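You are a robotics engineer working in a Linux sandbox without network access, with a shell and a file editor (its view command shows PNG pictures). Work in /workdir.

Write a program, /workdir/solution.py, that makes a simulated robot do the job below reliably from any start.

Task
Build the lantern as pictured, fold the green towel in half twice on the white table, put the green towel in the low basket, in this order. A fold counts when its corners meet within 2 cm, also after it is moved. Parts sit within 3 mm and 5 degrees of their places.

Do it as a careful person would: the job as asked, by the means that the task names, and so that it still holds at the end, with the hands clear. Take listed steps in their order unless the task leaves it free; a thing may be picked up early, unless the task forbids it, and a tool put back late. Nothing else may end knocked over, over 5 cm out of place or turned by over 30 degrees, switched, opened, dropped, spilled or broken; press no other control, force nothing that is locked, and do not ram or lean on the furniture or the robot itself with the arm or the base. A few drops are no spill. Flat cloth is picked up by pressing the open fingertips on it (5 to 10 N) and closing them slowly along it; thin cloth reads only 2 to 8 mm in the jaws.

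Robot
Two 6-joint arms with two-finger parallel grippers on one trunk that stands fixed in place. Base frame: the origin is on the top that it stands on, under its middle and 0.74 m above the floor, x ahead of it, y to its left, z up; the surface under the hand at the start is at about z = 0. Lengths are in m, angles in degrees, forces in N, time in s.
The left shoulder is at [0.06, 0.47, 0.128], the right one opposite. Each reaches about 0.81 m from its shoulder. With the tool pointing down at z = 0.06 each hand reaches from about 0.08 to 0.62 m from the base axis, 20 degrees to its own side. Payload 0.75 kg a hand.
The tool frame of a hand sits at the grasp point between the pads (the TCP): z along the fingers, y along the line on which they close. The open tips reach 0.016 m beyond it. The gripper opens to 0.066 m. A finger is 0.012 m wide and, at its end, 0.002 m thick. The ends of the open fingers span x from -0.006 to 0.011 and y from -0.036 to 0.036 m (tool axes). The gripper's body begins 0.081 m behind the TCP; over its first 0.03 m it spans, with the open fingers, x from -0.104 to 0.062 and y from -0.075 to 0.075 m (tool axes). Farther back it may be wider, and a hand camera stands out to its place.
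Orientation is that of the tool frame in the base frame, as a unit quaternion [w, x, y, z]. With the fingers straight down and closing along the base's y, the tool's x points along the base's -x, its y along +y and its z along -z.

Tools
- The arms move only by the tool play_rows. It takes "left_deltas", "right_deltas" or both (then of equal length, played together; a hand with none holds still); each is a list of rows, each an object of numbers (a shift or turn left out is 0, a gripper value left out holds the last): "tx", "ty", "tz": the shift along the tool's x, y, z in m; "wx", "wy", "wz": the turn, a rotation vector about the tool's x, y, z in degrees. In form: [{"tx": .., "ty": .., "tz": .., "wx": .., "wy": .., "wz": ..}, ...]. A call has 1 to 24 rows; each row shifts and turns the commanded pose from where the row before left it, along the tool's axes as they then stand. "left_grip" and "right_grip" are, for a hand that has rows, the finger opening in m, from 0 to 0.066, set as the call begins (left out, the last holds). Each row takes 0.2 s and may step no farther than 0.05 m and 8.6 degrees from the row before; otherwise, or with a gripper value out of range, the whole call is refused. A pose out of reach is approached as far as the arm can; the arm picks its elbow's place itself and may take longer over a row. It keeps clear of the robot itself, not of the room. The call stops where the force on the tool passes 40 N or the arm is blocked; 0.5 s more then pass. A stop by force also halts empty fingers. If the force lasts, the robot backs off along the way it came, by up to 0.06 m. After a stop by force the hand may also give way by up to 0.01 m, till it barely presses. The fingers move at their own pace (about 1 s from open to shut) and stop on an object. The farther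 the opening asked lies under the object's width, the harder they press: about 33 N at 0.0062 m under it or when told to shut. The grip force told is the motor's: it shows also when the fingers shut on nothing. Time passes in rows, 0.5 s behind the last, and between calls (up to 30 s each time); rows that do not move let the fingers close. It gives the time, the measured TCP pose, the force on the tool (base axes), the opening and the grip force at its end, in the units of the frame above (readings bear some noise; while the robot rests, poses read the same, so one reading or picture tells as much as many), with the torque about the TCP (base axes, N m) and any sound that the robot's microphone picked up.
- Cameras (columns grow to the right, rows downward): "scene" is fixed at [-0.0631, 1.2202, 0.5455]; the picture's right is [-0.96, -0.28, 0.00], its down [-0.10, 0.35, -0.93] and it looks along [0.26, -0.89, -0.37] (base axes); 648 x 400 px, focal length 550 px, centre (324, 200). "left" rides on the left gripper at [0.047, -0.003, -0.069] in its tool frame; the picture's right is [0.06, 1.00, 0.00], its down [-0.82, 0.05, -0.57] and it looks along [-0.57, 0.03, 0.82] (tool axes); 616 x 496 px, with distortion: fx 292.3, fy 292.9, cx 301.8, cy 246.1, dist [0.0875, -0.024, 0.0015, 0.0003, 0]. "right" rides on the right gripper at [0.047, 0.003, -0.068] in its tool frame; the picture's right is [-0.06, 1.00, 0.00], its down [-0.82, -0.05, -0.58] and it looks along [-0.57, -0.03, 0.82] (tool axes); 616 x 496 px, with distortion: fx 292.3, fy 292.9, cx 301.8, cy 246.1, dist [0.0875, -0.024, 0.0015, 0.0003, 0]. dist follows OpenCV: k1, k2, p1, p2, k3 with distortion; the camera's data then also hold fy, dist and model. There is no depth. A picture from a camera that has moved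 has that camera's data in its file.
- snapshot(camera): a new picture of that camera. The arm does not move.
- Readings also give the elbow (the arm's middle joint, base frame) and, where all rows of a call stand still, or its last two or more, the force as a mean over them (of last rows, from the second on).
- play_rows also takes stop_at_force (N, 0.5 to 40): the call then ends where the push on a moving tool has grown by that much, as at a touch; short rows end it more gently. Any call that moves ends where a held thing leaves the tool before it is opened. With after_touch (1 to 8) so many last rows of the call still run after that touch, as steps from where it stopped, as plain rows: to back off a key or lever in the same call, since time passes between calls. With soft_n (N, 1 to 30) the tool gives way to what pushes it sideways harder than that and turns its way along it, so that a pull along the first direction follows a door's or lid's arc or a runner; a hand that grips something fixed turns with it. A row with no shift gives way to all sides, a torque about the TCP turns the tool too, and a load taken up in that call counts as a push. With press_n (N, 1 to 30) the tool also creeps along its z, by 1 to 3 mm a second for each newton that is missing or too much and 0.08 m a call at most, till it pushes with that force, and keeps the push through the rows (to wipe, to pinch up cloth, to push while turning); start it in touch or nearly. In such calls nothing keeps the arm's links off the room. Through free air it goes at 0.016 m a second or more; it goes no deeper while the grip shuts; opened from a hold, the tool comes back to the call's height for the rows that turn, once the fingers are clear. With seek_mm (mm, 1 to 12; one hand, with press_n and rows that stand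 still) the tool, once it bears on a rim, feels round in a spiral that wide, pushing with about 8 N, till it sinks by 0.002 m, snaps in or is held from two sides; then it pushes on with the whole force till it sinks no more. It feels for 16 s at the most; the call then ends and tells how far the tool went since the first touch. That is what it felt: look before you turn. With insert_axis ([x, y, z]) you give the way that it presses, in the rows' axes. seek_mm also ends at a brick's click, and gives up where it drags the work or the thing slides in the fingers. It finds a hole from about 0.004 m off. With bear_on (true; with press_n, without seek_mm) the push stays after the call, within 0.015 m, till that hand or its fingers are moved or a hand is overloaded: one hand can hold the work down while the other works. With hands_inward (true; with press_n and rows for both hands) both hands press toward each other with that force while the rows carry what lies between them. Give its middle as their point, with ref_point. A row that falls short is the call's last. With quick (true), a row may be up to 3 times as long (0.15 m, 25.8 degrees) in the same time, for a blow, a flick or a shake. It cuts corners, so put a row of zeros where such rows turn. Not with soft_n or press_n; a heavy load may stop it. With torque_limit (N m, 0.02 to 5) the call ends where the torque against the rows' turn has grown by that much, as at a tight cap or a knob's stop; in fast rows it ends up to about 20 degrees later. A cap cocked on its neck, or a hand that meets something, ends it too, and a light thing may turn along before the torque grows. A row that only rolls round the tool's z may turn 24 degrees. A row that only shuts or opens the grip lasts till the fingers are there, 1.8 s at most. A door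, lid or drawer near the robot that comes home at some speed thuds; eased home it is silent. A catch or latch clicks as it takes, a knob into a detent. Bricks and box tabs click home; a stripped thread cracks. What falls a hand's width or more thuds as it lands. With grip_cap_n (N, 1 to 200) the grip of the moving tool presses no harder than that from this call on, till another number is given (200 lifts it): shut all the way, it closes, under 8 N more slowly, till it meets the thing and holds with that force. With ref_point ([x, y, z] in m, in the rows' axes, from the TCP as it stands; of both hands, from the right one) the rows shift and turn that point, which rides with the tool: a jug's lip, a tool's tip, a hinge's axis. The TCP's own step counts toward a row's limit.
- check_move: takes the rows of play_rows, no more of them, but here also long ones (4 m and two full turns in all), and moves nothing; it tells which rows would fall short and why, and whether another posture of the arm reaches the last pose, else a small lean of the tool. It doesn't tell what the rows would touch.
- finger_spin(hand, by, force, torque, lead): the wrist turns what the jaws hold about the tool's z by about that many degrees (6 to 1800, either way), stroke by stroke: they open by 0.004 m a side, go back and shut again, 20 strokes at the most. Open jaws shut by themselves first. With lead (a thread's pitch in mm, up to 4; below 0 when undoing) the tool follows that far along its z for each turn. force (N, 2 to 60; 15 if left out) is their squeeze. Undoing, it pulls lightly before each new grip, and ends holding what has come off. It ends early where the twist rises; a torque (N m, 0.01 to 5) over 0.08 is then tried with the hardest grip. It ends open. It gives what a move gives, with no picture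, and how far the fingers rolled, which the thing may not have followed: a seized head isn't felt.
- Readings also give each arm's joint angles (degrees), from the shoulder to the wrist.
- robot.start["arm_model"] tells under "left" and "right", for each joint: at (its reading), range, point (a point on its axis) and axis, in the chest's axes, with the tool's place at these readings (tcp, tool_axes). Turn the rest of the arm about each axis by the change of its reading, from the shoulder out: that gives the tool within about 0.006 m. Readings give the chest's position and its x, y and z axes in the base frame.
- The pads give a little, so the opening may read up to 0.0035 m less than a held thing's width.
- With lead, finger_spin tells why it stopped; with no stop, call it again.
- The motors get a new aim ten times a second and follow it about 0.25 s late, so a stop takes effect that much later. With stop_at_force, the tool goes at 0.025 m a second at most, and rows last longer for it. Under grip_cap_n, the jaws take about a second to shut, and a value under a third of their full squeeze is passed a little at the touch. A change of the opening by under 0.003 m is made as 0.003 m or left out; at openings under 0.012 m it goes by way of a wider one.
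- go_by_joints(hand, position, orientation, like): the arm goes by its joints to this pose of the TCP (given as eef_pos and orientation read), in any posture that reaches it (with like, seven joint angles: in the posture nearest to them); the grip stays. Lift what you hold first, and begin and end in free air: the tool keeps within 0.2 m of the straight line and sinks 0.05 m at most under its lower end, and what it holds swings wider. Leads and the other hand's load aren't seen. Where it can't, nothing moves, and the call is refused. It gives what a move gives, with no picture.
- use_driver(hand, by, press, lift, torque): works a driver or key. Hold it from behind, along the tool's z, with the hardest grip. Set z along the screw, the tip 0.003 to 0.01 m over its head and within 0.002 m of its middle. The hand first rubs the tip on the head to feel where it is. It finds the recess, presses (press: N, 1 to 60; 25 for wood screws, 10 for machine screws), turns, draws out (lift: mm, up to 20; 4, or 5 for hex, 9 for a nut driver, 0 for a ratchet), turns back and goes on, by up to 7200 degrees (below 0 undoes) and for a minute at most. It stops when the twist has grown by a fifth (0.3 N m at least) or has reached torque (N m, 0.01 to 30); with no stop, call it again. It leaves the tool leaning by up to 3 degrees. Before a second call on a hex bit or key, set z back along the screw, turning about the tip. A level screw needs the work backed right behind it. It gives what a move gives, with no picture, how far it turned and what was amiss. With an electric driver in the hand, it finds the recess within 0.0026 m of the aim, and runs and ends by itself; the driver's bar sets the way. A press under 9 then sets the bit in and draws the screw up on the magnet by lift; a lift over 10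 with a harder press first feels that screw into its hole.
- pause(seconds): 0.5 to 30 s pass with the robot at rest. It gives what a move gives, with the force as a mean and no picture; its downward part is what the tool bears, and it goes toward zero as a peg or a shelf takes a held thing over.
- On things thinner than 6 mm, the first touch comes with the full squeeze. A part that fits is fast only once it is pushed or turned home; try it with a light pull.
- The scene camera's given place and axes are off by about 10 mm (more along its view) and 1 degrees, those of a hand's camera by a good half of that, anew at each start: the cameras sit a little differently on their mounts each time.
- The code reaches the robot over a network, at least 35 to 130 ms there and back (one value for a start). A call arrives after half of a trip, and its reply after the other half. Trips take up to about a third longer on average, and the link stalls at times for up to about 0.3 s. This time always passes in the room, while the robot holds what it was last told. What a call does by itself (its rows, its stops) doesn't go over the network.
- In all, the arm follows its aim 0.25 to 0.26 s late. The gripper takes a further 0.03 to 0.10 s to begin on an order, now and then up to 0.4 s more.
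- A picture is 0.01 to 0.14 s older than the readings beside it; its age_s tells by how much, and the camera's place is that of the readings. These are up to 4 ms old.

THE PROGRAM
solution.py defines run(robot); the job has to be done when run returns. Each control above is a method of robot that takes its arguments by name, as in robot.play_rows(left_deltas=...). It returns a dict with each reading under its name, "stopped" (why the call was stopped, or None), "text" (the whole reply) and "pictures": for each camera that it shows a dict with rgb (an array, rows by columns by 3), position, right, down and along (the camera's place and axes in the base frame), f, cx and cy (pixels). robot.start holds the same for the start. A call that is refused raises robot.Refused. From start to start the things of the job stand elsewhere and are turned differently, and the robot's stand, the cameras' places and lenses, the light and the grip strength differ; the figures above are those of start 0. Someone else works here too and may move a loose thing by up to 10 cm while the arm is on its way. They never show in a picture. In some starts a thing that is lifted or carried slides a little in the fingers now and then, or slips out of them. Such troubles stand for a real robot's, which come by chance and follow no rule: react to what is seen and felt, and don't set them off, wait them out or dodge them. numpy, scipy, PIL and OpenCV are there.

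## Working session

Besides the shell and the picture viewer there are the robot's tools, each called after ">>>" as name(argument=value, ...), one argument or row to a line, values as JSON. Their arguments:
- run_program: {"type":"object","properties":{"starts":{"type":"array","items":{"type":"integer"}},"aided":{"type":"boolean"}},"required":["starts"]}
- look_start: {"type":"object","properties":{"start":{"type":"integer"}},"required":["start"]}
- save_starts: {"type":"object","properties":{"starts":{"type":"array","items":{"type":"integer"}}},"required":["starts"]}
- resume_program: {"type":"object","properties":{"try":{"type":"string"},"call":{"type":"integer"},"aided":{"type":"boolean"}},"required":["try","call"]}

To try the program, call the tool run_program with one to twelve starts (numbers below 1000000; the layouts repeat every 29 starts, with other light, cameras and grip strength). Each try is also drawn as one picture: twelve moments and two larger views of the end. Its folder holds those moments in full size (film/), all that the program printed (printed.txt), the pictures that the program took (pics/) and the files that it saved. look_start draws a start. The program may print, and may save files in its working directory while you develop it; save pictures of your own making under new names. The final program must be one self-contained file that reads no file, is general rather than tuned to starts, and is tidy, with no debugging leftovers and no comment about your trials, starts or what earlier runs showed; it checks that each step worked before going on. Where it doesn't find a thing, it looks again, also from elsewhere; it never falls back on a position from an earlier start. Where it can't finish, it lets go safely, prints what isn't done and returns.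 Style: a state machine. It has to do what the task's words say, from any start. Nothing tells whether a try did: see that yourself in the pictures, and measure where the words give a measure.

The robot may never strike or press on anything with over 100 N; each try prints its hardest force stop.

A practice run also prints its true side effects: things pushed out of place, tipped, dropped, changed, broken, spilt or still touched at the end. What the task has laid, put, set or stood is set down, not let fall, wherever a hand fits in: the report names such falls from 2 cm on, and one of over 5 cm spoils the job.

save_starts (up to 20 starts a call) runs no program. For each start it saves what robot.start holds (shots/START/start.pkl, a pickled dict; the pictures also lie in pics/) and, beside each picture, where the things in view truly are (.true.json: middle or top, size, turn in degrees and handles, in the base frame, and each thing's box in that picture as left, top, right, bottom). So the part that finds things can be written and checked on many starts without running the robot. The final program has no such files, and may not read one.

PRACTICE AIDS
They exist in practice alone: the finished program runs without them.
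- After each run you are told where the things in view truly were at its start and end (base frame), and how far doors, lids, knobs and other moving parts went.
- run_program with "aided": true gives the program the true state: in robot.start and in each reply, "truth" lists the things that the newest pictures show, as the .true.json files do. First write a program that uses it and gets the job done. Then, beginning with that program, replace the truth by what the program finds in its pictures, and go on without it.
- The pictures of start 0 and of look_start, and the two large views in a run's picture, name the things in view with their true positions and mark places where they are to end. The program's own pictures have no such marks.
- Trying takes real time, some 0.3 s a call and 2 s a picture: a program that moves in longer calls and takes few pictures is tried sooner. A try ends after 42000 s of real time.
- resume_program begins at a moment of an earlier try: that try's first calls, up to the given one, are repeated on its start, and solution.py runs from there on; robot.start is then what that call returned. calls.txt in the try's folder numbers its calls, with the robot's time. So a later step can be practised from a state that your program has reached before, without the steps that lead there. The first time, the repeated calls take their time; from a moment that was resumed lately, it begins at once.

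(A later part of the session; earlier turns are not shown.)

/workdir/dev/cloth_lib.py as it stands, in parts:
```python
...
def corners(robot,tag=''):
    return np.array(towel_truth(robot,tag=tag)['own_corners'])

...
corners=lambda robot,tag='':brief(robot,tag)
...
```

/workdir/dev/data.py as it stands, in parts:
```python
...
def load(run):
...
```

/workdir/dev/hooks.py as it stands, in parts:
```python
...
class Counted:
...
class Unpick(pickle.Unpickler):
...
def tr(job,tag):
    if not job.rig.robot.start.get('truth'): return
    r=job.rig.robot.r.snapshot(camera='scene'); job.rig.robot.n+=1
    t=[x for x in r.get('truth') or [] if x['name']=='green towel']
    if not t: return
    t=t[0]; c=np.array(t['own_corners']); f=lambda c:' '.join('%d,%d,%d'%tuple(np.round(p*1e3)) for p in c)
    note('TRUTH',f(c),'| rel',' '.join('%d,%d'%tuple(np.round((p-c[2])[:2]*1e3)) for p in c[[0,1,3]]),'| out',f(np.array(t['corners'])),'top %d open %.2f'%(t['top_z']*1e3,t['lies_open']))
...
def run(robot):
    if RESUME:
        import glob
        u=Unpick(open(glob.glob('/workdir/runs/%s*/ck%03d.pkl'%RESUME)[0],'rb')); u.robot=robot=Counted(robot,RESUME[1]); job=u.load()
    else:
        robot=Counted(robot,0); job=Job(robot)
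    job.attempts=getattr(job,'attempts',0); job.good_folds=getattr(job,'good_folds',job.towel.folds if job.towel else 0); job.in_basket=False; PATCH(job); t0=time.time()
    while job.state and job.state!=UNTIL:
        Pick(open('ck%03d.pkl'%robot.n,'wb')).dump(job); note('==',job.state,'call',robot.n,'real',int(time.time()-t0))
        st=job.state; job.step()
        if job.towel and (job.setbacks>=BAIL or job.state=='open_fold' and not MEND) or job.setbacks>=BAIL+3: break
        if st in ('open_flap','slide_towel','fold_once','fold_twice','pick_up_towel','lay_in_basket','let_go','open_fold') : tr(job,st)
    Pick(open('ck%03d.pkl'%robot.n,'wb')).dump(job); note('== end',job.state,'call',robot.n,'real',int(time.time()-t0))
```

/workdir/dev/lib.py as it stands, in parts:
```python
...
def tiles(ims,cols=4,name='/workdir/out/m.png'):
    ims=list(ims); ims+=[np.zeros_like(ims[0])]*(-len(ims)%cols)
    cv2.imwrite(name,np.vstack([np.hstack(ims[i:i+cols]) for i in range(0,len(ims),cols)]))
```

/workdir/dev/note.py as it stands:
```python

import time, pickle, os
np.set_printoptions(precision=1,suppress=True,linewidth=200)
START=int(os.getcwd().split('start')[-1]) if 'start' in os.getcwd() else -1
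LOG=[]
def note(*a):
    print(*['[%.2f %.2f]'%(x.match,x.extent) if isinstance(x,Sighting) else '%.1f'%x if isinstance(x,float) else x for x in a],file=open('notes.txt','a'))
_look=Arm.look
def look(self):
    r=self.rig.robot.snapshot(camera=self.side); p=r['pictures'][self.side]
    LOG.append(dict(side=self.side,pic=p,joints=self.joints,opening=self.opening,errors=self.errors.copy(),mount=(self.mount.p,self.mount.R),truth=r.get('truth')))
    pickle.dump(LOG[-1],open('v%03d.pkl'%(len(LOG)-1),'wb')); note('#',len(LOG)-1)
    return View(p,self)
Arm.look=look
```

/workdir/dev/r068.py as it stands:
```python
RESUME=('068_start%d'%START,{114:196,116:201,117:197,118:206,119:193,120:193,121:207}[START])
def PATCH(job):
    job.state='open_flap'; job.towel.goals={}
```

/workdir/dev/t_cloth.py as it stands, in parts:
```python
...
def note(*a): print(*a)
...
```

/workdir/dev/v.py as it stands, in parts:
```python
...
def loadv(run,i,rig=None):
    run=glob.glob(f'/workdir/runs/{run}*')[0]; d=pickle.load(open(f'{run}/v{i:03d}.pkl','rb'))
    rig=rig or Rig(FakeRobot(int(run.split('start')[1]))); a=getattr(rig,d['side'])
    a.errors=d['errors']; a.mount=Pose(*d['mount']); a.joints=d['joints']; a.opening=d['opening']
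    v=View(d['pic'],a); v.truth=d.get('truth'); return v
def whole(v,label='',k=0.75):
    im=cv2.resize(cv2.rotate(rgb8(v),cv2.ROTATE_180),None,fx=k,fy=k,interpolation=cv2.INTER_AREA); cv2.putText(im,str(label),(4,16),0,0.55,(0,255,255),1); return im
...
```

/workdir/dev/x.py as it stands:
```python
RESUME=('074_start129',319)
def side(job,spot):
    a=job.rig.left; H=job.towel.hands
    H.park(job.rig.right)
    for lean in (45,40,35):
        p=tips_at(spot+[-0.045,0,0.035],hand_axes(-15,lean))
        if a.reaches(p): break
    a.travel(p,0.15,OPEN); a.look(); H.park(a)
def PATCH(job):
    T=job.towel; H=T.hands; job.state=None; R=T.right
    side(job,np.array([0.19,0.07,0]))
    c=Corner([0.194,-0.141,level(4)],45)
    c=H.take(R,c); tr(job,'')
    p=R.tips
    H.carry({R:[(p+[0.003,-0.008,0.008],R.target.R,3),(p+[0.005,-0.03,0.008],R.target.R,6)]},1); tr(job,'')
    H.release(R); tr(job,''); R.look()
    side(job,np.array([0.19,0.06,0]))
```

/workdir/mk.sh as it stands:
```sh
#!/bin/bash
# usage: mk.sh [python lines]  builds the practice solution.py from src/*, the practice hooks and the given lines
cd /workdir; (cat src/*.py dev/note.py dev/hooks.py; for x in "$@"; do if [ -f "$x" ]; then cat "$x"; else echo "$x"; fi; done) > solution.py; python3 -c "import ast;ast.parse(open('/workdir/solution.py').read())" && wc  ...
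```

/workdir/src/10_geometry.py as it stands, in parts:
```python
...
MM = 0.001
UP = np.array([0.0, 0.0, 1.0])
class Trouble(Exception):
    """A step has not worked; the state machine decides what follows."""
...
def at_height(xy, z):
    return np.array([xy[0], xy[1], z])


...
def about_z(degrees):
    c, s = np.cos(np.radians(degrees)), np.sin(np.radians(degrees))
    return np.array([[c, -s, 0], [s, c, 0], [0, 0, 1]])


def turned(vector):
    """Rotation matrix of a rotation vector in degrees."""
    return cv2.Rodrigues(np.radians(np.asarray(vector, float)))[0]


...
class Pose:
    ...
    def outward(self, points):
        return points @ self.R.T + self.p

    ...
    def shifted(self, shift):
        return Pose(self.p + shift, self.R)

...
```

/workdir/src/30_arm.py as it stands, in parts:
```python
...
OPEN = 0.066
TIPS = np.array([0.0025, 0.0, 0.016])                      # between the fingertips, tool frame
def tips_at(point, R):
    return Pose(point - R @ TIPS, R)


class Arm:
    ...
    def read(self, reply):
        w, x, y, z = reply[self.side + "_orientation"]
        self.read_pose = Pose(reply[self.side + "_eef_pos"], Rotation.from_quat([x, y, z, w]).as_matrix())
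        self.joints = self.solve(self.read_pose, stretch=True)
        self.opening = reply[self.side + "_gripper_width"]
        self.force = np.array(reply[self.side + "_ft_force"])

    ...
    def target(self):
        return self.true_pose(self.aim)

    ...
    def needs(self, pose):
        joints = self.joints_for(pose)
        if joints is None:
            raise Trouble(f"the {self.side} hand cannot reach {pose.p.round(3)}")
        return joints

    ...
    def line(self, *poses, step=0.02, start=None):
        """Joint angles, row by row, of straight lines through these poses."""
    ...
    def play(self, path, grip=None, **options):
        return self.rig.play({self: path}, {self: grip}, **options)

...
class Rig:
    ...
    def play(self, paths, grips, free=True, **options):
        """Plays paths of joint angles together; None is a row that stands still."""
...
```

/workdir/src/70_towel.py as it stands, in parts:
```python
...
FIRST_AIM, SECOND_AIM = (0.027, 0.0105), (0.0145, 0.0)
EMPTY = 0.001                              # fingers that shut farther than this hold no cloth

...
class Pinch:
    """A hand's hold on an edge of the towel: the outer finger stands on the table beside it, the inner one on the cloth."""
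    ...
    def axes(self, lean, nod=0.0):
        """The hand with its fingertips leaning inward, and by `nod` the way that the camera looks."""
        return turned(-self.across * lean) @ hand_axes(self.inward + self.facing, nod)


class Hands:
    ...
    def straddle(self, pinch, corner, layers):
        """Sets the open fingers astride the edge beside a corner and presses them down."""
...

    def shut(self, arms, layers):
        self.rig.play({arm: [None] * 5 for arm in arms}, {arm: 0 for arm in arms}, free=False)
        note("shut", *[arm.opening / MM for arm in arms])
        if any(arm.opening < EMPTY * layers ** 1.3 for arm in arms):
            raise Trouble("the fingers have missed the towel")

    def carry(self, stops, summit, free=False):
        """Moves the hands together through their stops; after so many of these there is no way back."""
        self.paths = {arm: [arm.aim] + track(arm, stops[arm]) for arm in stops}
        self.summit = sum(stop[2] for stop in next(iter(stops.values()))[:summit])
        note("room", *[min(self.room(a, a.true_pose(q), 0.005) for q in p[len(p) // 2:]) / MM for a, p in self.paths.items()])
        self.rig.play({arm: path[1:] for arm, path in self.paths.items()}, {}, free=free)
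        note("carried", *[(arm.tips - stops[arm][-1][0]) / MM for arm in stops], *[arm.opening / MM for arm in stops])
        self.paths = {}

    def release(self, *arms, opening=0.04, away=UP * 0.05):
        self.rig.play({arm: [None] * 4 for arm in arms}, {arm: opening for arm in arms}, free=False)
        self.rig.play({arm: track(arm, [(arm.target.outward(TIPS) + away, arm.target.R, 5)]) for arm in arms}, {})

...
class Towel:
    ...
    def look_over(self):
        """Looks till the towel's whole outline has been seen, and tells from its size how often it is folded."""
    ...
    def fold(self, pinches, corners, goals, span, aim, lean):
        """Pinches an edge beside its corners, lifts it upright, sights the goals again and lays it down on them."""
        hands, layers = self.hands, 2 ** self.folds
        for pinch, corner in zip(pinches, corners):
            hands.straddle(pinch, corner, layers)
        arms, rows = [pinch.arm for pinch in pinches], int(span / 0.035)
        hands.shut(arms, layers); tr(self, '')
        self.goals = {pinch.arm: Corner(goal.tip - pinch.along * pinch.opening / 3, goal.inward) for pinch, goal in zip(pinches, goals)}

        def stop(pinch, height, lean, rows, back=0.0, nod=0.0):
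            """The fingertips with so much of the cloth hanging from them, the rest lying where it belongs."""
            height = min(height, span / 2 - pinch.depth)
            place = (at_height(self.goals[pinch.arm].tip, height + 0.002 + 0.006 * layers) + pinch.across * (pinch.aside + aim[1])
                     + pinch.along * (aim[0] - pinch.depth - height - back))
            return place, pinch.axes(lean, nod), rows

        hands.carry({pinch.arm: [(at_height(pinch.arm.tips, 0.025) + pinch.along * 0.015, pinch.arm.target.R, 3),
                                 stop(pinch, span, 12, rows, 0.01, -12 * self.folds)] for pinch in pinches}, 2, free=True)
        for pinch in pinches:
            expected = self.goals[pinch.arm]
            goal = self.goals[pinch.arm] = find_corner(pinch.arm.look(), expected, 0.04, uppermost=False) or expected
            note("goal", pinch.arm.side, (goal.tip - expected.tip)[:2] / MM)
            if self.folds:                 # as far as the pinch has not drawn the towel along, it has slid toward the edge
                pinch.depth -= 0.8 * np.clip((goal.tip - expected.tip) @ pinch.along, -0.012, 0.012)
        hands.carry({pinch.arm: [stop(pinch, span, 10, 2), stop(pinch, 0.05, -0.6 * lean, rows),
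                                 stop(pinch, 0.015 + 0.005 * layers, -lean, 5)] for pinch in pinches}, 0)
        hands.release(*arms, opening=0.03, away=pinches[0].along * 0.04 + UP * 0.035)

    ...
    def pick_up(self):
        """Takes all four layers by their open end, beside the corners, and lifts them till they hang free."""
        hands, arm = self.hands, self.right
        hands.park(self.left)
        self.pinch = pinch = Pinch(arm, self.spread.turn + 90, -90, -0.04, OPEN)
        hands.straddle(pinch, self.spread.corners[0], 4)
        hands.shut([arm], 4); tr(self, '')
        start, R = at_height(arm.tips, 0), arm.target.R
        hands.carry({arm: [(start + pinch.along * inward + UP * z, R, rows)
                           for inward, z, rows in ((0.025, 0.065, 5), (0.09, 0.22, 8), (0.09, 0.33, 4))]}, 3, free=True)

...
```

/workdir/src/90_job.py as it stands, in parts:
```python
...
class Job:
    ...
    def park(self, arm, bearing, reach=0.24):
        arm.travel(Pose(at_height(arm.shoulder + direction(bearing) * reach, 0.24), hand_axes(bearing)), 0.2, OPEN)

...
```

```bash
cd /workdir && cat dev/v.py; ls dev; for d in runs/074_start12[345789] runs/076_start13[0123467]; do echo $d; awk '/== fold_twice/{f=1;n++} f&&n==1&&/^(pinch|shut|TRUTH|#|goal)/{print} /== look_at/{f=0}' $d/notes.txt | cut -d'|' -f1 | tr '\n' ';' | sed 's/  */ /g; s/TRUTH//g; s/pinch left//'; echo; done
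```

```text
import sys; sys.path.insert(0,'/workdir/dev')
from lib import *
def loadv(run,i,rig=None):
    run=glob.glob(f'/workdir/runs/{run}*')[0]; d=pickle.load(open(f'{run}/v{i:03d}.pkl','rb'))
    rig=rig or Rig(FakeRobot(int(run.split('start')[1]))); a=getattr(rig,d['side'])
    a.errors=d['errors']; a.mount=Pose(*d['mount']); a.joints=d['joints']; a.opening=d['opening']
    v=View(d['pic'],a); v.truth=d.get('truth'); return v
def whole(v,label='',k=0.75):
    im=cv2.resize(cv2.rotate(rgb8(v),cv2.ROTATE_180),None,fx=k,fy=k,interpolation=cv2.INTER_AREA); cv2.putText(im,str(label),(4,16),0,0.55,(0,255,255),1); return im
if __name__=='__main__':
    tiles([whole(loadv(sys.argv[1],int(i)),i,float(sys.argv[3])) for i in sys.argv[4:]],int(sys.argv[2]))
70_orderA.py
90_orderA.py
all.sh
base0.py
cal1.py
cal2.py
cal3.py
cal4.py
cal5.py
cal6.py
carry.py
cloth_lib.py
common.py
data.py
e1.py
e10.py
e2.py
e3.py
e4.py
e5.py
e6.py
e7.py
e8.py
e9.py
exp_band.py
exp_cloth1.py
exp_cloth2.py
exp_cloth3.py
exp_cloth4.py
exp_cloth5.py
exp_cloth6.py
exp_cloth7.py
exp_cloth8.py
exp_fine.py
exp_fric.py
exp_l1.py
exp_step.py
exp_tv.py
from031.py
gm.py
hooks.py
hs.py
kin0.py
lib.py
lt.py
m.sh
montage.py
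mosaic.py
n.sh
note.py
old_60.py
old_70.py
p_band.py
r068.py
relay.py
sc.py
show.py
st.py
t.sh
t_basket.py
t_cal.py
t_cal2.py
t_chart.py
t_cloth.py
t_col.py
t_cup.py
t_p2.py
t_parts.py
t_rims.py
t_roll.py
t_survey.py
t_tea.py
t_tea2.py
t_zoom.py
truth.py
tw.py
v.py
vc.py
vis0.py
vv.py
x.py
x1.py
xb.py
runs/074_start123
# 79; off 3.1 touch 3.5 a 49.3 side 60.1 [ 1.1 -2.1 -0.2];shut 10.9; 200,-147,3 208,-153,6 195,289,34 212,302,3 ;# 80;goal left [ 0. -9.]; 200,-148,3 209,-155,7 201,-153,15 201,-144,20 ;# 81;
runs/074_start124
# 81; off 0.8 touch 3.4 a 49.7 side 60.0 [ 0.6 -1.5 2.1];shut 7.9; 196,-145,3 194,-153,17 200,295,33 217,302,3 ;# 82;goal left [-2. 9.]; 196,-145,3 193,-153,8 196,-167,10 193,-154,20 ;# 83;
runs/074_start125
# 96; off 1.0 touch 3.3 a 49.6 side 60.6 [ 1.4 -2.2 0.5];shut 7.3; 185,-146,3 191,-153,6 186,292,33 204,302,3 ;# 97;goal left [ 2. -3.]; 182,-150,3 188,-158,7 196,-163,13 190,-146,20 ;# 98;
runs/074_start127
# 87; off 0.1 touch 3.3 a 49.6 side 60.7 [-0.2 -0.2 3.7];shut 7.4; 188,-165,3 201,-172,7 193,275,32 209,285,3 ;# 88;goal left [ 1. -7.]; 183,-172,3 196,-180,8 198,-184,13 193,-167,20 ;# 89;
runs/074_start128
# 118; off 0.2 touch 3.3 a 49.6 side 60.7 [1.9 0.2 3.3];shut 11.8; 175,-154,3 183,-159,6 183,277,39 200,295,4 ;# 119;goal left [-9. -2.]; 173,-161,3 181,-166,7 186,-174,16 180,-156,22 ;# 120;
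runs/074_start129
# 80; off 1.6 touch 3.6 a 49.9 side 61.0 [ 1.1 -0.8 -2.3];shut 6.9; 192,-139,3 204,-146,7 197,300,33 216,309,3 ;# 81;goal left [ 1. -7.]; 187,-147,3 199,-155,8 199,-157,13 194,-141,20 ;# 82;
runs/076_start130
# 97; off 2.1 touch 3.6 a 50.8 side 51.2 [ 2.9 -3.8 1.1];shut 10.9; 196,-140,3 201,-149,5 202,288,40 221,306,3 ;# 98;goal left [-5. -4.]; 196,-141,3 201,-150,5 201,-148,15 203,-140,23 ;
runs/076_start131
# 79; off -0.1 touch 3.4 a 50.5 side 49.7 [-0.6 -0.8 3. ];shut 7.6; 185,-144,3 191,-154,5 194,296,24 207,285,19 ;# 80;goal left [-3. 1.]; 183,-148,3 189,-158,5 199,-162,16 202,-143,22 ;
runs/076_start132
# 85; off 1.3 touch 3.2 a 50.4 side 50.9 [1.1 0.2 5.1];shut 12.3; 186,-144,3 193,-153,4 196,295,19 210,294,3 ;# 86;goal left [-11. 0.]; 186,-144,3 193,-153,5 191,-151,16 196,-139,21 ;
runs/076_start133
# 91; off -0.7 touch 3.8 a 50.4 side 51.1 [-1.6 1.2 3.8];shut 8.3; 187,-148,3 190,-159,13 198,295,22 210,282,18 ;# 92;goal left [-5. -7.]; 187,-148,3 189,-159,9 195,-172,12 204,-153,21 ;
runs/076_start134
# 113; off -0.2 touch 3.7 a 50.7 side 51.1 [ 1.6 -2.5 0.1];shut 7.8; 200,-149,3 199,-158,7 209,293,15 219,285,12 ;# 114;goal left [-2. -3.]; 199,-154,3 198,-163,7 204,-165,19 206,-147,23 ;
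runs/076_start136
# 101; off 1.0 touch 3.6 a 50.4 side 49.4 [-1.2 0.2 -1.7];shut 8.9; 189,-140,3 190,-149,18 205,298,23 216,288,17 ;# 102;goal left [-2. -6.]; 189,-140,3 187,-150,9 194,-165,12 199,-146,21 ;
runs/076_start137
# 84; off -0.1 touch 3.5 a 50.5 side 50.6 [-3.3 1.9 7.8];shut 8.3; 184,-148,3 192,-159,5 200,294,19 213,283,16 ;# 85;goal left [-8. -7.]; 184,-148,3 192,-160,5 192,-172,15 198,-153,24 ;
```

```bash
cd /workdir && python3 - <<'E'
import sys; sys.path.insert(0,'dev')
from v import *
L=[('076_start130',98),('076_start132',86),('076_start133',92),('076_start137',85),('074_start127',88),('074_start123',80)]
tiles([whole(loadv(r,i),r[-3:]+' %d'%i,0.8) for r,i in L],3)
E
```

```text
(no output)
```

View /workdir/out/m.png

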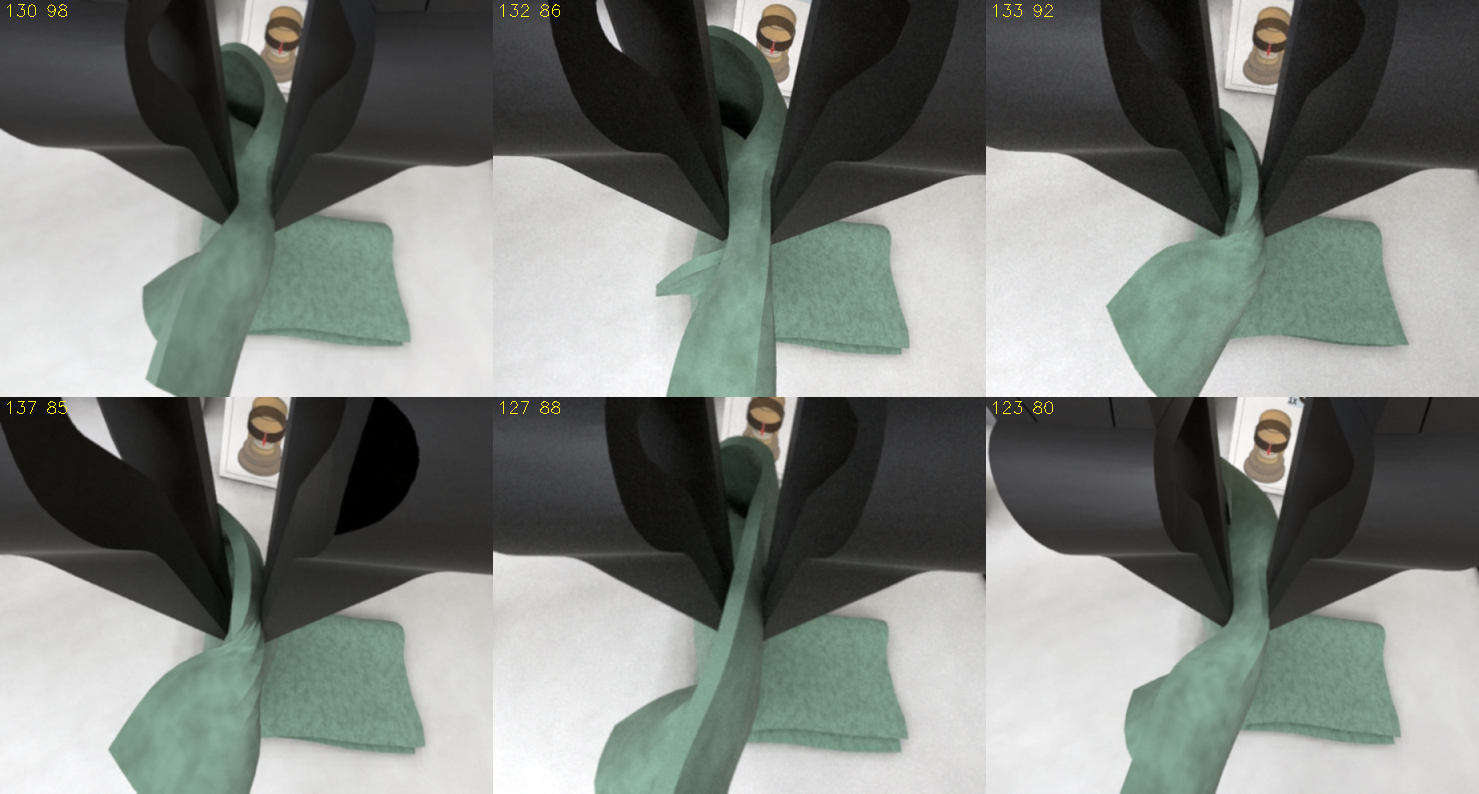

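```bash
cd /workdir && for d in runs/074_start12[345789] runs/076_start13[02]; do echo $d; awk '/== pick_up/{f=1;print p} /^TRUTH/{p=$0} f&&/^(pinch|shut|TRUTH|#)/{print} /== check_basket/{f=0}' $d/notes.txt | cut -d'|' -f1 | tr '\n' ';' | sed 's/  */ /g; s/TRUTH/\n    /g; s/pinch right//'; echo; done
```

```text
runs/074_start123

     200,-148,3 209,-155,7 201,-153,15 201,-144,20 ;# 84; off -1.5 touch 6.6 a 61.5 side -39.4 [-0.5 -0.9 2.4];shut 10.3;
     206,-133,7 218,-138,30 221,-136,55 221,-130,59 ;# 85;
     205,-110,60 217,-113,83 221,-113,108 220,-107,111 ;# 86;
     280,-280,3 267,-294,3 264,-295,12 269,-286,20 ;
runs/074_start124

     196,-145,3 193,-153,8 196,-167,10 193,-154,20 ;# 86; off -4.2 touch 9.2 a 62.0 side -40.1 [1.2 1. 7.1];shut 7.6;
     199,-158,3 205,-160,24 215,-163,23 203,-142,58 ;# 87;
     196,-162,3 203,-135,75 214,-138,73 203,-116,108 ;# 88;
     330,-355,3 321,-273,3 301,-280,5 312,-274,15 ;
runs/074_start125

     182,-150,3 188,-158,7 196,-163,13 190,-146,20 ;# 101; off -7.4 touch 9.6 a 62.6 side -40.1 [1.1 2.1 0.2];shut 12.5;
     191,-156,16 189,-147,11 197,-155,43 195,-138,50 ;# 102;
     192,-134,67 189,-125,64 198,-130,97 195,-114,103 ;# 103;
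     272,-399,7 265,-394,10 261,-401,22 279,-393,32 ;
runs/074_start127

     183,-172,3 196,-180,8 198,-184,13 193,-167,20 ;# 92; off -3.9 touch 6.0 a 62.3 side -40.6 [-0.1 -1.2 5.3];shut 12.0;
     187,-162,3 199,-168,13 208,-170,52 199,-161,51 ;# 93;
     190,-137,55 200,-140,71 213,-142,110 200,-131,109 ;# 94;
     241,-405,7 230,-418,7 228,-422,13 244,-409,25 ;
runs/074_start128

     173,-161,3 181,-166,7 186,-174,16 180,-156,22 ;# 123; off -4.6 touch 7.1 a 62.4 side -39.9 [-2.1 -3.4 10.7];shut 10.0;
     185,-161,14 187,-154,16 192,-157,25 189,-144,51 ;# 124;
     185,-138,67 187,-131,71 192,-131,78 189,-119,104 ;# 125;
     244,-414,7 241,-410,12 231,-416,21 247,-402,32 ;
runs/074_start129

     187,-147,3 199,-155,8 199,-157,13 194,-141,20 ;# 85; off -3.8 touch 6.6 a 61.6 side -40.4 [2.5 1.5 2.8];shut 10.5;
     198,-146,17 204,-140,20 205,-143,32 202,-129,54 ;# 86;
     201,-129,64 205,-115,72 206,-119,84 203,-105,106 ;# 87;
     258,-405,7 249,-406,13 249,-407,23 266,-394,32 ;
runs/076_start130

     196,-141,3 201,-150,5 201,-148,15 203,-140,23 ;# 102; off -3.4 touch 7.7 a 61.3 side -40.5 [ 0.5 -0.2 11.3];shut 10.9;
     209,-138,18 210,-136,30 215,-130,52 217,-123,56 ;
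     207,-50,334 207,-46,346 212,-42,368 214,-34,374 ;# 103;# 104;
     290,-405,22 292,-412,46 295,-418,65 303,-426,73 ;
     299,-405,7 273,-419,7 275,-418,15 277,-419,25 ;
runs/076_start132

     186,-144,3 193,-153,5 191,-151,16 196,-139,21 ;# 90; off -1.3 touch 7.9 a 61.3 side -40.0 [-0.8 -2.6 8.9];shut 10.3;
     192,-131,5 201,-135,22 210,-134,55 212,-129,58 ;
     191,-42,325 200,-47,341 208,-47,374 211,-41,377 ;# 91;# 92;# 93;
     254,-397,18 252,-408,37 254,-419,70 260,-425,73 ;
     234,-408,7 216,-413,7 216,-415,15 224,-418,22 ;
```

```bash
cd /workdir && head -c 1500 dev/carry.py; echo; python3 - <<'E'
import json,glob
f=glob.glob('/workdir/shots/0/pics/*scene*.true.json') or glob.glob('/workdir/shots/0/**/*.true.json',recursive=True)
d=json.load(open(f[0]))
for t in (d if isinstance(d,list) else d.get('things',d)):
    if 'towel' in str(t.get('name')) or 'basket' in str(t.get('name')): print(t)
E
```

```text
def straddle(job,T,a,k,inset,below=0.002,opening=OPEN):
    Rk=T.way_to(a,Corner(k.inset(inset-INSET),k.inward)); p=k.inset(inset)
    a.travel(tips_at(at_height(p,0.05),Rk),0.1,opening); a.look()
    h=T.touch(a,at_height(p,0.0),Rk); note('touch',h*1e3,a.force,(a.tips-at_height(p,0))*1e3)
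    a.look()
    a.hold_still(7,grip=0); note('shut',a.tips[2]*1e3,a.force,a.opening*1e3); return Rk
def watch(job,L,R,drop=0.12,place=(0.25,0.12,0.2)):
    for pl in (place,(0.25,0.2,0.22),(0.25,0.25,0.27),(0.25,0.3,0.3)):
        v=L.viewpoint(np.array(pl),R.tips-UP*drop)
        if L.reaches(v): L.travel(v,0.15,OPEN); L.look(); return
def lay(job,T,L,R,c,i,inset,mid,turn,D=0.27,bias=0.01,endz=0.025):
    k=c[i]; centre=np.mean([x.tip for x in c],0); R0=R.target.R
    yaw=heading((c[1].tip-c[0].tip)+(c[2].tip-c[3].tip)); turn=turn-yaw
    grip=at_height(k.inset(inset),0); G=at_height(mid,0)+about_z(turn)@(grip-at_height(centre,0))
    u=unit(at_height(mid,0)-G); u0=unit(at_height(centre,0)-grip); D-=inset
    RB=about_z(turn)@hand_axes(heading(R0[:,0])+180)
    note('G',G*1e3,heading(u),heading(RB[:,0])+180)
    T.carry({R:[(grip+u0*0.05+UP*0.10,R0),(grip+u0*0.16+UP*(D+0.11),hand_axes(heading(R0[:,0])+180))]},[6,10]); truth(job,'hanging'); note(R.opening*1e3)
    watch(job,L,R)
    T.carry({R:[(G+u*(D-bias)+UP*(D+0.11),RB)]*2},[20,3]); truth(job,'over'); R.look()
    T.carry({R:[(G+u*(D-bias)+UP*D,RB),(G+u*(0.12-bias)+UP*0.125,RB)]},[6,8]); truth(job,'half'); R.look()
    T.carry({R:[(G+u
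{'name': 'green towel', 'centre': [0.397, -0.118, 0.004], 'corners': [[0.367, 0.076, 0.003], [0.274, -0.356, 0.003], [0.449, -0.33, 0.013], [0.504, 0.128, 0.003]], 'top_z': 0.018, 'own_corners': [[0.274, -0.356, 0.003], [0.409, -0.228, 0.008], [0.504, 0.128, 0.003], [0.426, -0.059, 0.008]], 'lies_open': 0.81, 'box': [232, 163, 364, 225]}
{'name': 'low basket', 'top': [0.383, -0.454, 0.004], 'size': [0.182, 0.362], 'yaw': -89.0}
```

```bash
cd /workdir && grep -n "along \*\|along\*" dev/x.py dev/x1.py dev/r068.py dev/relay.py dev/70_orderA.py 2>/dev/null | cut -c1-170 | head; python3 - <<'E'
import re
s=open('src/70_towel.py').read()
old=s[s.index("    def shut(self, arms, layers):"):s.index("    def carry(self, stops, summit, free=False):")]
new='''    def shut(self, pinches, layers):
        """Shuts the fingers; the hands follow the outer ones, so that the inner ones hold the layers still on the table."""
        paths = {}
        for pinch in pinches:
            start, way = pinch.arm.target, pinch.along * (pinch.opening - 0.004 * layers) / 2 * FOLLOW[layers]
            paths[pinch.arm] = [pinch.arm.needs(start.shifted(way * share)) for share in (0.45, 0.75, 1.0, 1.0, 1.0)]
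        self.rig.play(paths, dict.fromkeys(paths, 0), free=False)
        note("shut", *[arm.opening / MM for arm in paths])
        if any(arm.opening < EMPTY * layers ** 1.3 for arm in paths):
            raise Trouble("the fingers have missed the towel")

'''
s=s.replace(old,new)
s=s.replace("hands.shut(arms, layers)","hands.shut(pinches, layers)").replace("hands.shut([arm], 4)","hands.shut([pinch], 4)")
s=s.replace("goal.tip - pinch.along * pinch.opening / 3, goal.inward)","goal.tip - pinch.along * pinch.opening / 3 * (1 - FOLLOW[layers]), goal.inward)")
s=s.replace('''            if self.folds:                 # as far as the pinch has not drawn the towel along, it has slid toward the edge
                pinch.depth -= 0.8 * np.clip((goal.tip - expected.tip) @ pinch.along, -0.012, 0.012)
''','')
s=s.replace("EMPTY = 0.001 ","FOLLOW = {1: 0, 2: 1, 4: 1}\nEMPTY = 0.001 ")
open('src/70_towel.py','w').write(s)
E
cat >> dev/hooks.py <<'E'
def resume_from(table):
    global RESUME
    RESUME=table[START]
R76={130:('076_start130',351),131:('076_start131',298),132:('076_start132',313),133:('076_start133',326),134:('076_start134',380),136:('076_start136',431),137:('076_start137',323)}
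E
./mk.sh "resume_from(R76)" "Job.TOLERANCE=1"; ls runs/076_start133 | head -30 | tr '\n' ' '
```

```text
dev/70_orderA.py:382:        hands.reach(arm, tips_at(edge + along * 0.01 + UP * 0.08, R))
dev/70_orderA.py:390:        grip = edge + along * (outermost - 0.006 + OPEN / 2) + UP * 0.007
dev/70_orderA.py:397:        hands.carry({arm: [(grip + along * 0.025 + UP * 0.06, R, 5)]}, 1, free=True)
dev/70_orderA.py:407:        hands.carry({arm: [(start + along * 0.09 + UP * 0.22, R, 8), (start + along * 0.09 + UP * 0.33, R, 4), over_basket(0.04, 0.008, 0.33, 16)]}, 
2076 solution.py
calls.txt ck000.pkl ck061.pkl ck078.pkl ck087.pkl ck096.pkl ck097.pkl ck106.pkl ck115.pkl ck116.pkl ck124.pkl ck133.pkl ck134.pkl ck143.pkl ck153.pkl ck155.pkl ck168.pkl ck177.pkl ck178.pkl ck185.pkl ck195.pkl ck215.pkl ck224.pkl ck243.pkl ck253.pkl ck270.pkl ck275.pkl ck307.pkl ck321.pkl ck326.pkl 
```

>>> resume_program(
  try="076_start133",
  call=326,
  aided=true,
)

```text
start 133: the program ran to its end; ended at 677 s after 60 calls; force stops 0; side effects: none; picture: runs/077_start133/film.png
truly, at the start (base frame, m): lantern foot middle [0.128, 0.131, 0.015], turned -65.0 degrees; lantern cup middle [0.387, 0.301, 0.007], turned -59.0 degrees; lantern glass middle [0.501, 0.311, 0.035], turned -112.0 degrees; lantern band middle [0.266, 0.301, 0.008], turned 157.0 degrees; lantern crown middle [0.335, 0.166, 0.013], turned 155.0 degrees; green towel middle [0.381, -0.114, 0.004], its own corners [[0.228, -0.336, 0.003], [0.38, -0.224, 0.008], [0.519, 0.116, 0.003], [0.418, -0.058, 0.008]], 81% lying open; white table top [0.35, -0.1, 0.0], turned -90.0 degrees; leaflet middle [0.643, -0.122, 0.133], turned -83.0 degrees; low basket middle [0.369, -0.461, 0.034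], turned -90.0 degrees; laundry powder box middle [0.7, 0.25, 0.118], turned -90.0 degrees
truly, at the end (base frame, m): green towel middle [0.353, -0.456, 0.02], its own corners [[0.239, -0.423, 0.007], [0.24, -0.404, 0.017], [0.233, -0.405, 0.03], [0.243, -0.413, 0.042]], 25% lying open; white table top [0.35, -0.1, 0.0], turned -90.0 degrees; low basket top [0.369, -0.461, 0.004], turned -90.0 degrees; low basket middle [0.369, -0.461, 0.034], turned -90.0 degrees; parts bin middle [0.395, -0.66, 0.063], turned -90.0 degrees; lid middle [0.7, -0.45, 0.249], turned -90.0 degrees; parts bin middle [0.65, 0.46, 0.063], turned -90.0 degrees; fabric softener middle [0.7, -0.45, 0.132], turned -90.0 degrees
Done.
```

>>> resume_program(
  try="076_start130",
  call=351,
  aided=true,
)

```text
start 130: the program ran to its end; ended at 690 s after 59 calls; force stops 0; side effects: none; picture: runs/078_start130/film.png
truly, at the start (base frame, m): lantern foot middle [0.416, 0.208, 0.015], turned -89.0 degrees; lantern cup middle [0.208, 0.188, 0.007], turned -88.0 degrees; lantern tealight middle [0.214, 0.041, 0.009], turned 145.0 degrees; lantern glass middle [0.154, 0.304, 0.035], turned 5.0 degrees; lantern band middle [0.316, 0.342, 0.008], turned 150.0 degrees; lantern crown middle [0.524, 0.315, 0.013], turned 101.0 degrees; green towel middle [0.388, -0.112, 0.004], its own corners [[0.251, -0.344, 0.003], [0.394, -0.221, 0.008], [0.509, 0.128, 0.003], [0.42, -0.054, 0.008]], 81% lying open; white table top [0.35, -0.1, 0.0], turned -90.0 degrees; leaflet middle [0.654, -0.117, 0.133], turned -86.0 degrees; low basket middle [0.405, -0.469, 0.034], turned -91.0 degrees; laundry powder box middle [0.7, 0.25, 0.118], turned -90.0 degrees
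truly, at the end (base frame, m): lantern foot middle [0.404, 0.434, 0.015], turned -57.0 degrees; lantern glass middle [0.404, 0.435, 0.059], turned 61.0 degrees; lantern band middle [0.405, 0.435, 0.032], turned 172.0 degrees; lantern crown middle [0.405, 0.435, 0.1], turned -137.0 degrees; green towel middle [0.387, -0.462, 0.02], its own corners [[0.302, -0.405, 0.007], [0.267, -0.421, 0.007], [0.267, -0.414, 0.014], [0.272, -0.419, 0.023]], 25% lying open; white table top [0.35, -0.1, 0.0], turned -90.0 degrees; low basket top [0.405, -0.469, 0.004], turned -91.0 degrees; low basket middle [0.405, -0.469, 0.034], turned -91.0 degrees; parts bin middle [0.395, -0.66, 0.063], turned -90.0 degrees; lid middle [0.7, -0.45, 0.249], turned -90.0 degrees; parts bin middle [0.65, 0.46, 0.063], turned -90.0 degrees; washing machine start button middle [0.213, 0.745, 0.021], slid to -0.0 (shut 0.0, open 0.002); fabric softener middle [0.7, -0.45, 0.132], turned -90.0 degrees
truly, parts that move: washing machine start button slides from 0 (shut) to 2 (open) mm: -0 at the start, -0 to -0 on the way, -0 at the end
Done.
```

```bash
cd /workdir && cat > dev/pp.sh <<'E'
#!/bin/bash
# pinch details of fold 2 and the carry
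for d in "$@"; do for r in /workdir/runs/$d*; do echo ${r##*/}; awk '/== fold_twice/{f=1} f&&/^(pinch|shut|TRUTH|#|goal|misfit|TROUBLE)/{print} /== check_basket/{f=0}' $r/notes.txt | cut -d'|' -f1 | tr '\n' ';' | sed 's/  */ /g; s/TRUTH/\n    /g; s/pinch [a-z]*//g; s/touch [0-9.]* //g'; echo; done; done
E
chmod +x dev/pp.sh; dev/pp.sh 077 078; python3 dev/st.py 07[78]
```

```text
077_start133
# 0; off -0.7 a 50.2 side 51.0 [-1.1 0.9 0.7];shut 8.6;
     188,-162,3 191,-174,13 198,270,18 206,252,16 ;# 1;goal left [-3. -3.];
     188,-163,3 191,-174,12 197,-181,17 205,-166,24 ;# 2;# 3;# 4;misfit left [-2. 20.] [4. 9.];# 5; off -2.5 a 61.5 side -40.2 [ 1.3 -1.3 13. ];shut 10.3;
     206,-149,13 197,-138,26 205,-142,27 213,-128,49 ;
     202,-59,337 192,-46,344 200,-50,344 208,-37,367 ;# 6;# 7;# 8;
     236,-415,21 259,-395,43 260,-404,46 270,-417,66 ;
     239,-423,7 240,-404,17 233,-405,30 243,-413,42 ;
078_start130
# 0; off 2.1 a 50.7 side 50.6 [ 1.4 0.1 -0.6];shut 7.8;
     199,-159,3 204,-167,5 206,274,35 228,285,3 ;# 1;goal left [-3. -3.];
     199,-161,3 204,-169,5 204,-168,13 208,-160,22 ;# 2;# 3;# 4;misfit left [ 4. 15.] [ 5.9 11.1];# 5; off -2.3 a 61.2 side -40.6 [ 0.1 -2.1 12.9];shut 10.9;
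     219,-135,21 224,-125,44 225,-122,55 225,-117,57 ;
     215,-45,335 221,-37,359 222,-35,370 222,-30,372 ;# 6;# 7;
     289,-409,20 297,-420,59 298,-424,71 303,-428,73 ;
     302,-405,7 267,-420,7 267,-414,14 272,-419,23 ;
start133 
   fold_twice@326 F1 w8.6 g-3,-3 | 3,-11 9,-18 17,-3 MAX 20 top 41  seen[-2 20] [4 9]
   pick_up_towel@353 F13 w10.3 | -10,13 -2,9 6,22 MAX 22 top 367
   lay_in_basket@368  | 1,19 -6,18 4,10 MAX 19 top 43 END end
start130 
   fold_twice@351 F-1 w7.8 g-3,-3 | 5,-8 5,-7 9,1 MAX 9 top 49  seen[4 15] [59 111]
   pick_up_towel@378 F13 w10.9 | 6,8 7,10 7,15 MAX 16 top 372
   lay_in_basket@394  | -35,-15 -35,-9 -30,-14 MAX 38 top 41 END end
```

```bash
cd /workdir && cat > dev/cyc.py <<'E'

# repeated carries on the table, with variants of the pinch
def cyc(job,opening=OPEN,follow=1.0,stages=(),aside=-0.04,laylean=12,gap=0.005,press=0.0):
    T=job.towel; H=T.hands; arm=T.right
    T.look_over(); S=T.spread; H.park(T.left)
    p=Pinch(arm,S.turn+90,-90,aside,opening); p.depth=opening-gap
    H.straddle(p,S.corners[0],4)
    start=arm.target; lean0=np.degrees(np.arctan2(0.014,opening))
    def u(R): y=R[:,1]; return y*np.sign(y@p.along)
    pin=start.outward(TIPS)+u(start.R)*opening/2-UP*press
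    if stages:
        for o,lean in stages:
            R=turned(-p.across*(lean-lean0))@start.R; w=max(o,0.012)
            path=arm.line(tips_at(pin-u(R)*w/2-p.along*(1-follow)*(opening-w)/2,R),step=0.007)
            arm.play(path+[None]*(1 if o else 3),o,free=False)
        note('shut',arm.opening/MM)
    else:
        FOLLOW[4]=follow; H.shut([p],4)
    tr(job,'')
    s,R=at_height(arm.tips,0),arm.target.R
    H.carry({arm:[(s+p.along*i+UP*z,RR,rows) for i,z,rows,RR in ((0.025,0.065,5,R),(0.09,0.22,8,p.axes(12)),(0.09,0.33,4,p.axes(12)))]},3,free=True)
    F=Pose(np.array([0.272,-0.035,-0.004]),about_z(90)); q=Pinch(arm,90,-90,0,0); c=S.depth/2+p.aside
    H.carry({arm:[(F.outward(np.array([x,c*sh,z])),q.axes(l),rows) for x,sh,z,rows,l in (
        (0.04,0.25,0.33,6,12),(0.13,0.25,0.235,7,12),(0.09,0.3,0.195,4,12),(0.01,0.5,0.115,6,12),(-0.08,0.75,0.04,6,laylean),(-0.095,0.75,0.024,3,laylean))]},0)
    tr(job,''); H.release(arm,opening=0.05,away=UP*0.1); tr(job,'')
def run(robot):
    import glob
    u=Unpick(open(glob.glob('/workdir/runs/%s*/ck%03d.pkl'%RESUME)[0],'rb')); u.robot=robot=Counted(robot,RESUME[1]); job=u.load()
    tr(job,'')
    for v in VARIANTS:
        note('== cyc',str(v).replace(' ',''),'call',robot.n,'real 0')
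        try: cyc(job,**v)
        except Trouble as t: note('TROUBLE',t); break
E
cat > dev/cy.py <<'E'
import sys,glob,numpy as np
# per carry: free heights after shutting; offsets of c1,c2,c3 against c0 (lateral, longer), before and after
for d in sorted(sum([glob.glob('/workdir/runs/%s*'%a) for a in sys.argv[1:]],[])):
    print(d.split('/')[-1]); T=[]; f=lambda c:' '.join('%3d,%3d'%(x[0]-c[0][0],c[0][1]-x[1]) for x in c[1:])
    for l in open(d+'/notes.txt'):
        w=l.split()
        if l.startswith('== cyc'): v=w[2].replace("'",''); n=0
        if l.startswith('shut'): sh=w[1]
        if l.startswith('TROUBLE'): print('  ',l.strip()[:80])
        if l.startswith('TRUTH'):
            T.append(np.array([list(map(int,p.split(','))) for p in w[1:5]]))
            if len(T)==1: print('    start',f(T[0]))
            elif len(T)%3==1: print('         ',f(T[-1]),'| w',sh,'z',*T[-3][:,2],'|',v)
E
./mk.sh dev/cyc.py "RESUME=('078_start130',378)" "A=dict(opening=0.056,stages=((0.042,19),(0.028,29),(0,35))); B=dict(opening=0.05); VARIANTS=[A,A,B,B]"; grep "==" runs/078_start130/notes.txt; tail -3 runs/078_start130/calls.txt
```

```text
2109 solution.py
== fold_twice call 351 real 0
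== look_at_towel call 369 real 62
== check_fold call 374 real 69
== pick_up_towel call 378 real 76
== lay_in_basket call 394 real 128
== check_basket call 404 real 215
== finish call 408 real 220
== end None call 410 real 222
408 687.3 s snapshot
409 688.6 s play_rows
410 690.3 s play_rows
```

>>> resume_program(
  try="078_start130",
  call=378,
  aided=true,
)

```text
start 130: the program ran to its end; ended at 785 s after 94 calls; force stops 0; side effects: none; picture: runs/079_start130/film.png
truly, at the start (base frame, m): lantern foot middle [0.416, 0.208, 0.015], turned -89.0 degrees; lantern cup middle [0.208, 0.188, 0.007], turned -88.0 degrees; lantern tealight middle [0.214, 0.041, 0.009], turned 145.0 degrees; lantern glass middle [0.154, 0.304, 0.035], turned 5.0 degrees; lantern band middle [0.316, 0.342, 0.008], turned 150.0 degrees; lantern crown middle [0.524, 0.315, 0.013], turned 101.0 degrees; green towel middle [0.388, -0.112, 0.004], its own corners [[0.251, -0.344, 0.003], [0.394, -0.221, 0.008], [0.509, 0.128, 0.003], [0.42, -0.054, 0.008]], 81% lying open; white table top [0.35, -0.1, 0.0], turned -90.0 degrees; leaflet middle [0.654, -0.117, 0.133], turned -86.0 degrees; low basket middle [0.405, -0.469, 0.034], turned -91.0 degrees; laundry powder box middle [0.7, 0.25, 0.118], turned -90.0 degrees
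truly, at the end (base frame, m): lantern foot middle [0.404, 0.434, 0.015], turned -57.0 degrees; lantern glass middle [0.404, 0.435, 0.059], turned 61.0 degrees; lantern band middle [0.405, 0.435, 0.032], turned 172.0 degrees; lantern crown middle [0.405, 0.435, 0.1], turned -137.0 degrees; green towel middle [0.272, -0.045, 0.015], its own corners [[0.165, 0.014, 0.003], [0.224, -0.174, 0.003], [0.213, -0.166, 0.008], [0.211, -0.158, 0.015]], 27% lying open; white table top [0.35, -0.1, 0.0], turned -90.0 degrees; low basket top [0.405, -0.469, 0.004], turned -91.0 degrees; low basket middle [0.405, -0.469, 0.034], turned -91.0 degrees; leaflet middle [0.654, -0.117, 0.133], turned -86.0 degrees; washing machine start button middle [0.213, 0.745, 0.021], slid to -0.0 (shut 0.0, open 0.002)
truly, parts that move: washing machine start button slides from 0 (shut) to 2 (open) mm: -0 at the start, -0 to -0 on the way, -0 at the end
```

```bash
cd /workdir && python3 dev/cy.py 079; dev/pp.sh 079 >/dev/null; grep "TRUTH\|pinch\|shut\|^#" runs/079_start130/notes.txt | cut -d'|' -f1 | head -24; ls runs/079_start130/pics | tr '\n' ' '
```

```text
079_start130
    start   5,  8   5,  7   9, -1
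            7,  6   5,  7   7, -1 | w 13.3 z 6 17 24 50 | {opening:0.056,stages:((0.042,19),(0.028,29),(0,35))}
            3,  8   1,  9   0,  3 | w 12.9 z 17 19 26 52 | {opening:0.056,stages:((0.042,19),(0.028,29),(0,35))}
           54,148  48,146  47,140 | w 9.0 z 5 16 28 53 | {opening:0.05}
           59,188  48,180  46,172 | w 9.4 z 3 3 30 45 | {opening:0.05}
TRUTH 199,-161,3 204,-169,5 204,-168,13 208,-160,22 
# 0
# 1
# 2
pinch right off -1.7 touch 7.4 a 51.5 side -40.3 [-0.8 -3.  11.8]
shut 13.3
TRUTH 209,-156,6 210,-144,17 219,-156,24 217,-140,50 
TRUTH 215,-146,29 221,-142,46 230,-148,55 226,-125,62 
TRUTH 221,-166,3 228,-172,3 226,-173,15 228,-165,23 
# 3
# 4
# 5
pinch right off 1.0 touch 8.7 a 52.5 side -41.1 [ 0.6 -0.5  8. ]
shut 12.9
TRUTH 229,-149,17 239,-150,19 236,-153,26 231,-142,52 
TRUTH 224,-158,18 220,-145,31 225,-149,45 223,-128,67 
TRUTH 219,-164,3 222,-172,5 220,-173,16 219,-167,27 
# 6
# 7
# 8
pinch right off 2.2 touch 10.2 a 46.2 side -40.1 [ 0.4 -0.2  5.9]
shut 9.0
TRUTH 232,-159,5 233,-156,16 231,-154,28 225,-136,53 
TRUTH 165,-22,3 223,-155,22 222,-151,35 216,-128,60 
426_left.json 426_left.png 427_scene.json 427_scene.png 431_right.json 431_right.png 433_right.json 433_right.png 435_right.json 435_right.png 446_scene.json 446_scene.png 450_scene.json 450_scene.png 453_scene.json 453_scene.png 455_right.json 455_right.png 457_right.json 457_right.png 459_right.json 459_right.png 470_scene.json 470_scene.png 474_scene.json 474_scene.png 477_scene.json 477_scene.png 479_right.json 479_right.png 481_right.json 481_right.png 483_right.json 483_right.png 490_scene.json 490_scene.png 494_scene.json 494_scene.png 497_scene.json 497_scene.png 499_right.json 499_right.png 501_right.json 501_right.png 503_right.json 503_right.png 513_scene.json 513_scene.png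 517_scene.json 517_scene.png 520_scene.json 520_scene.png 
```

```bash
cd /workdir && ./mk.sh dev/cyc.py "RESUME=('077_start133',353)" "A=dict(opening=0.056,stages=((0.042,19),(0.028,29),(0,35))); C=dict(opening=0.064,stages=((0.046,18),(0.028,30),(0,36))); VARIANTS=[A,A,C,C,A,C]"
```

```text
2109 solution.py
```

>>> resume_program(
  try="077_start133",
  call=353,
  aided=true,
)

```text
start 133: the program ran to its end; ended at 710 s after 59 calls; force stops 0; side effects: none; picture: runs/080_start133/film.png
truly, at the start (base frame, m): lantern foot middle [0.128, 0.131, 0.015], turned -65.0 degrees; lantern cup middle [0.387, 0.301, 0.007], turned -59.0 degrees; lantern glass middle [0.501, 0.311, 0.035], turned -112.0 degrees; lantern band middle [0.266, 0.301, 0.008], turned 157.0 degrees; lantern crown middle [0.335, 0.166, 0.013], turned 155.0 degrees; green towel middle [0.381, -0.114, 0.004], its own corners [[0.228, -0.336, 0.003], [0.38, -0.224, 0.008], [0.519, 0.116, 0.003], [0.418, -0.058, 0.008]], 81% lying open; white table top [0.35, -0.1, 0.0], turned -90.0 degrees; leaflet middle [0.643, -0.122, 0.133], turned -83.0 degrees; low basket middle [0.369, -0.461, 0.034], turned -90.0 degrees; laundry powder box middle [0.7, 0.25, 0.118], turned -90.0 degrees
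truly, at the end (base frame, m): lantern glass middle [0.325, 0.411, 0.059], turned -95.0 degrees; lantern crown middle [0.325, 0.411, 0.1], turned -170.0 degrees; green towel middle [0.261, -0.037, 0.016], its own corners [[0.14, -0.005, 0.003], [0.198, -0.15, 0.006], [0.216, -0.166, 0.003], [0.219, -0.15, 0.029]], 27% lying open; white table top [0.35, -0.1, 0.0], turned -90.0 degrees; low basket top [0.369, -0.461, 0.004], turned -90.0 degrees; low basket middle [0.369, -0.461, 0.034], turned -90.0 degrees; leaflet middle [0.643, -0.122, 0.133], turned -83.0 degrees
```

```bash
cd /workdir && python3 dev/cy.py 080
```

```text
080_start133
    start   3, 11   9, 18  17,  3
           11, 15  18, 24  25,  0 | w 11.7 z 4 3 17 41 | {opening:0.056,stages:((0.042,19),(0.028,29),(0,35))}
           58,145  76,161  79,145 | w 9.1 z 3 3 18 40 | {opening:0.056,stages:((0.042,19),(0.028,29),(0,35))}
   TROUBLE a corner of the towel is not where it was
```

```bash
cd /workdir && grep "TRUTH\|pinch\|shut" runs/080_start133/notes.txt | cut -d'|' -f1 | head -12; sed -i 's/            arm.play(path+\[None\]\*(1 if o else 3),o,free=False)/            arm.play(path+[None]*(1 if o else 3),o,free=False); note("stage",arm.opening\/MM,(arm.tips-u(arm.pose.R)*arm.opening\/2)[2]\/MM,(arm.tips+u(arm.pose.R)*arm.opening\/2-pin)\/MM,arm.force); LOOK and arm.look()/; s/^    start=arm.target; lean0/    LOOK and arm.look(); start=arm.target; lean0/' dev/cyc.py && echo "LOOK=False" >> dev/cyc.py && ./mk.sh dev/cyc.py "RESUME=('077_start133',353)" "LOOK=True; A=dict(opening=0.056,stages=((0.042,19),(0.028,29),(0,35))); C=dict(opening=0.066,stages=((0.046,19),(0.028,33),(0.02,40),(0,40))); VARIANTS=[C,C]"
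```

```text
TRUTH 188,-163,3 191,-174,12 197,-181,17 205,-166,24 
pinch right off -2.4 touch 7.4 a 51.8 side -39.9 [-0.1 -1.6 13.2]
shut 11.7
TRUTH 203,-159,4 214,-165,3 205,-160,17 214,-147,41 
TRUTH 207,-148,3 239,-149,17 224,-141,34 233,-124,55 
TRUTH 206,-151,3 217,-166,3 224,-175,12 231,-151,32 
pinch right off 3.3 touch 8.9 a 52.1 side -40.0 [ 0.2 -1.1  7.5]
shut 9.1
TRUTH 213,-152,3 244,-154,3 241,-159,18 242,-138,40 
TRUTH 140,-5,3 226,-147,3 219,-148,29 226,-129,53 
TRUTH 140,-5,3 198,-150,6 216,-166,3 219,-150,29 
2110 solution.py
```

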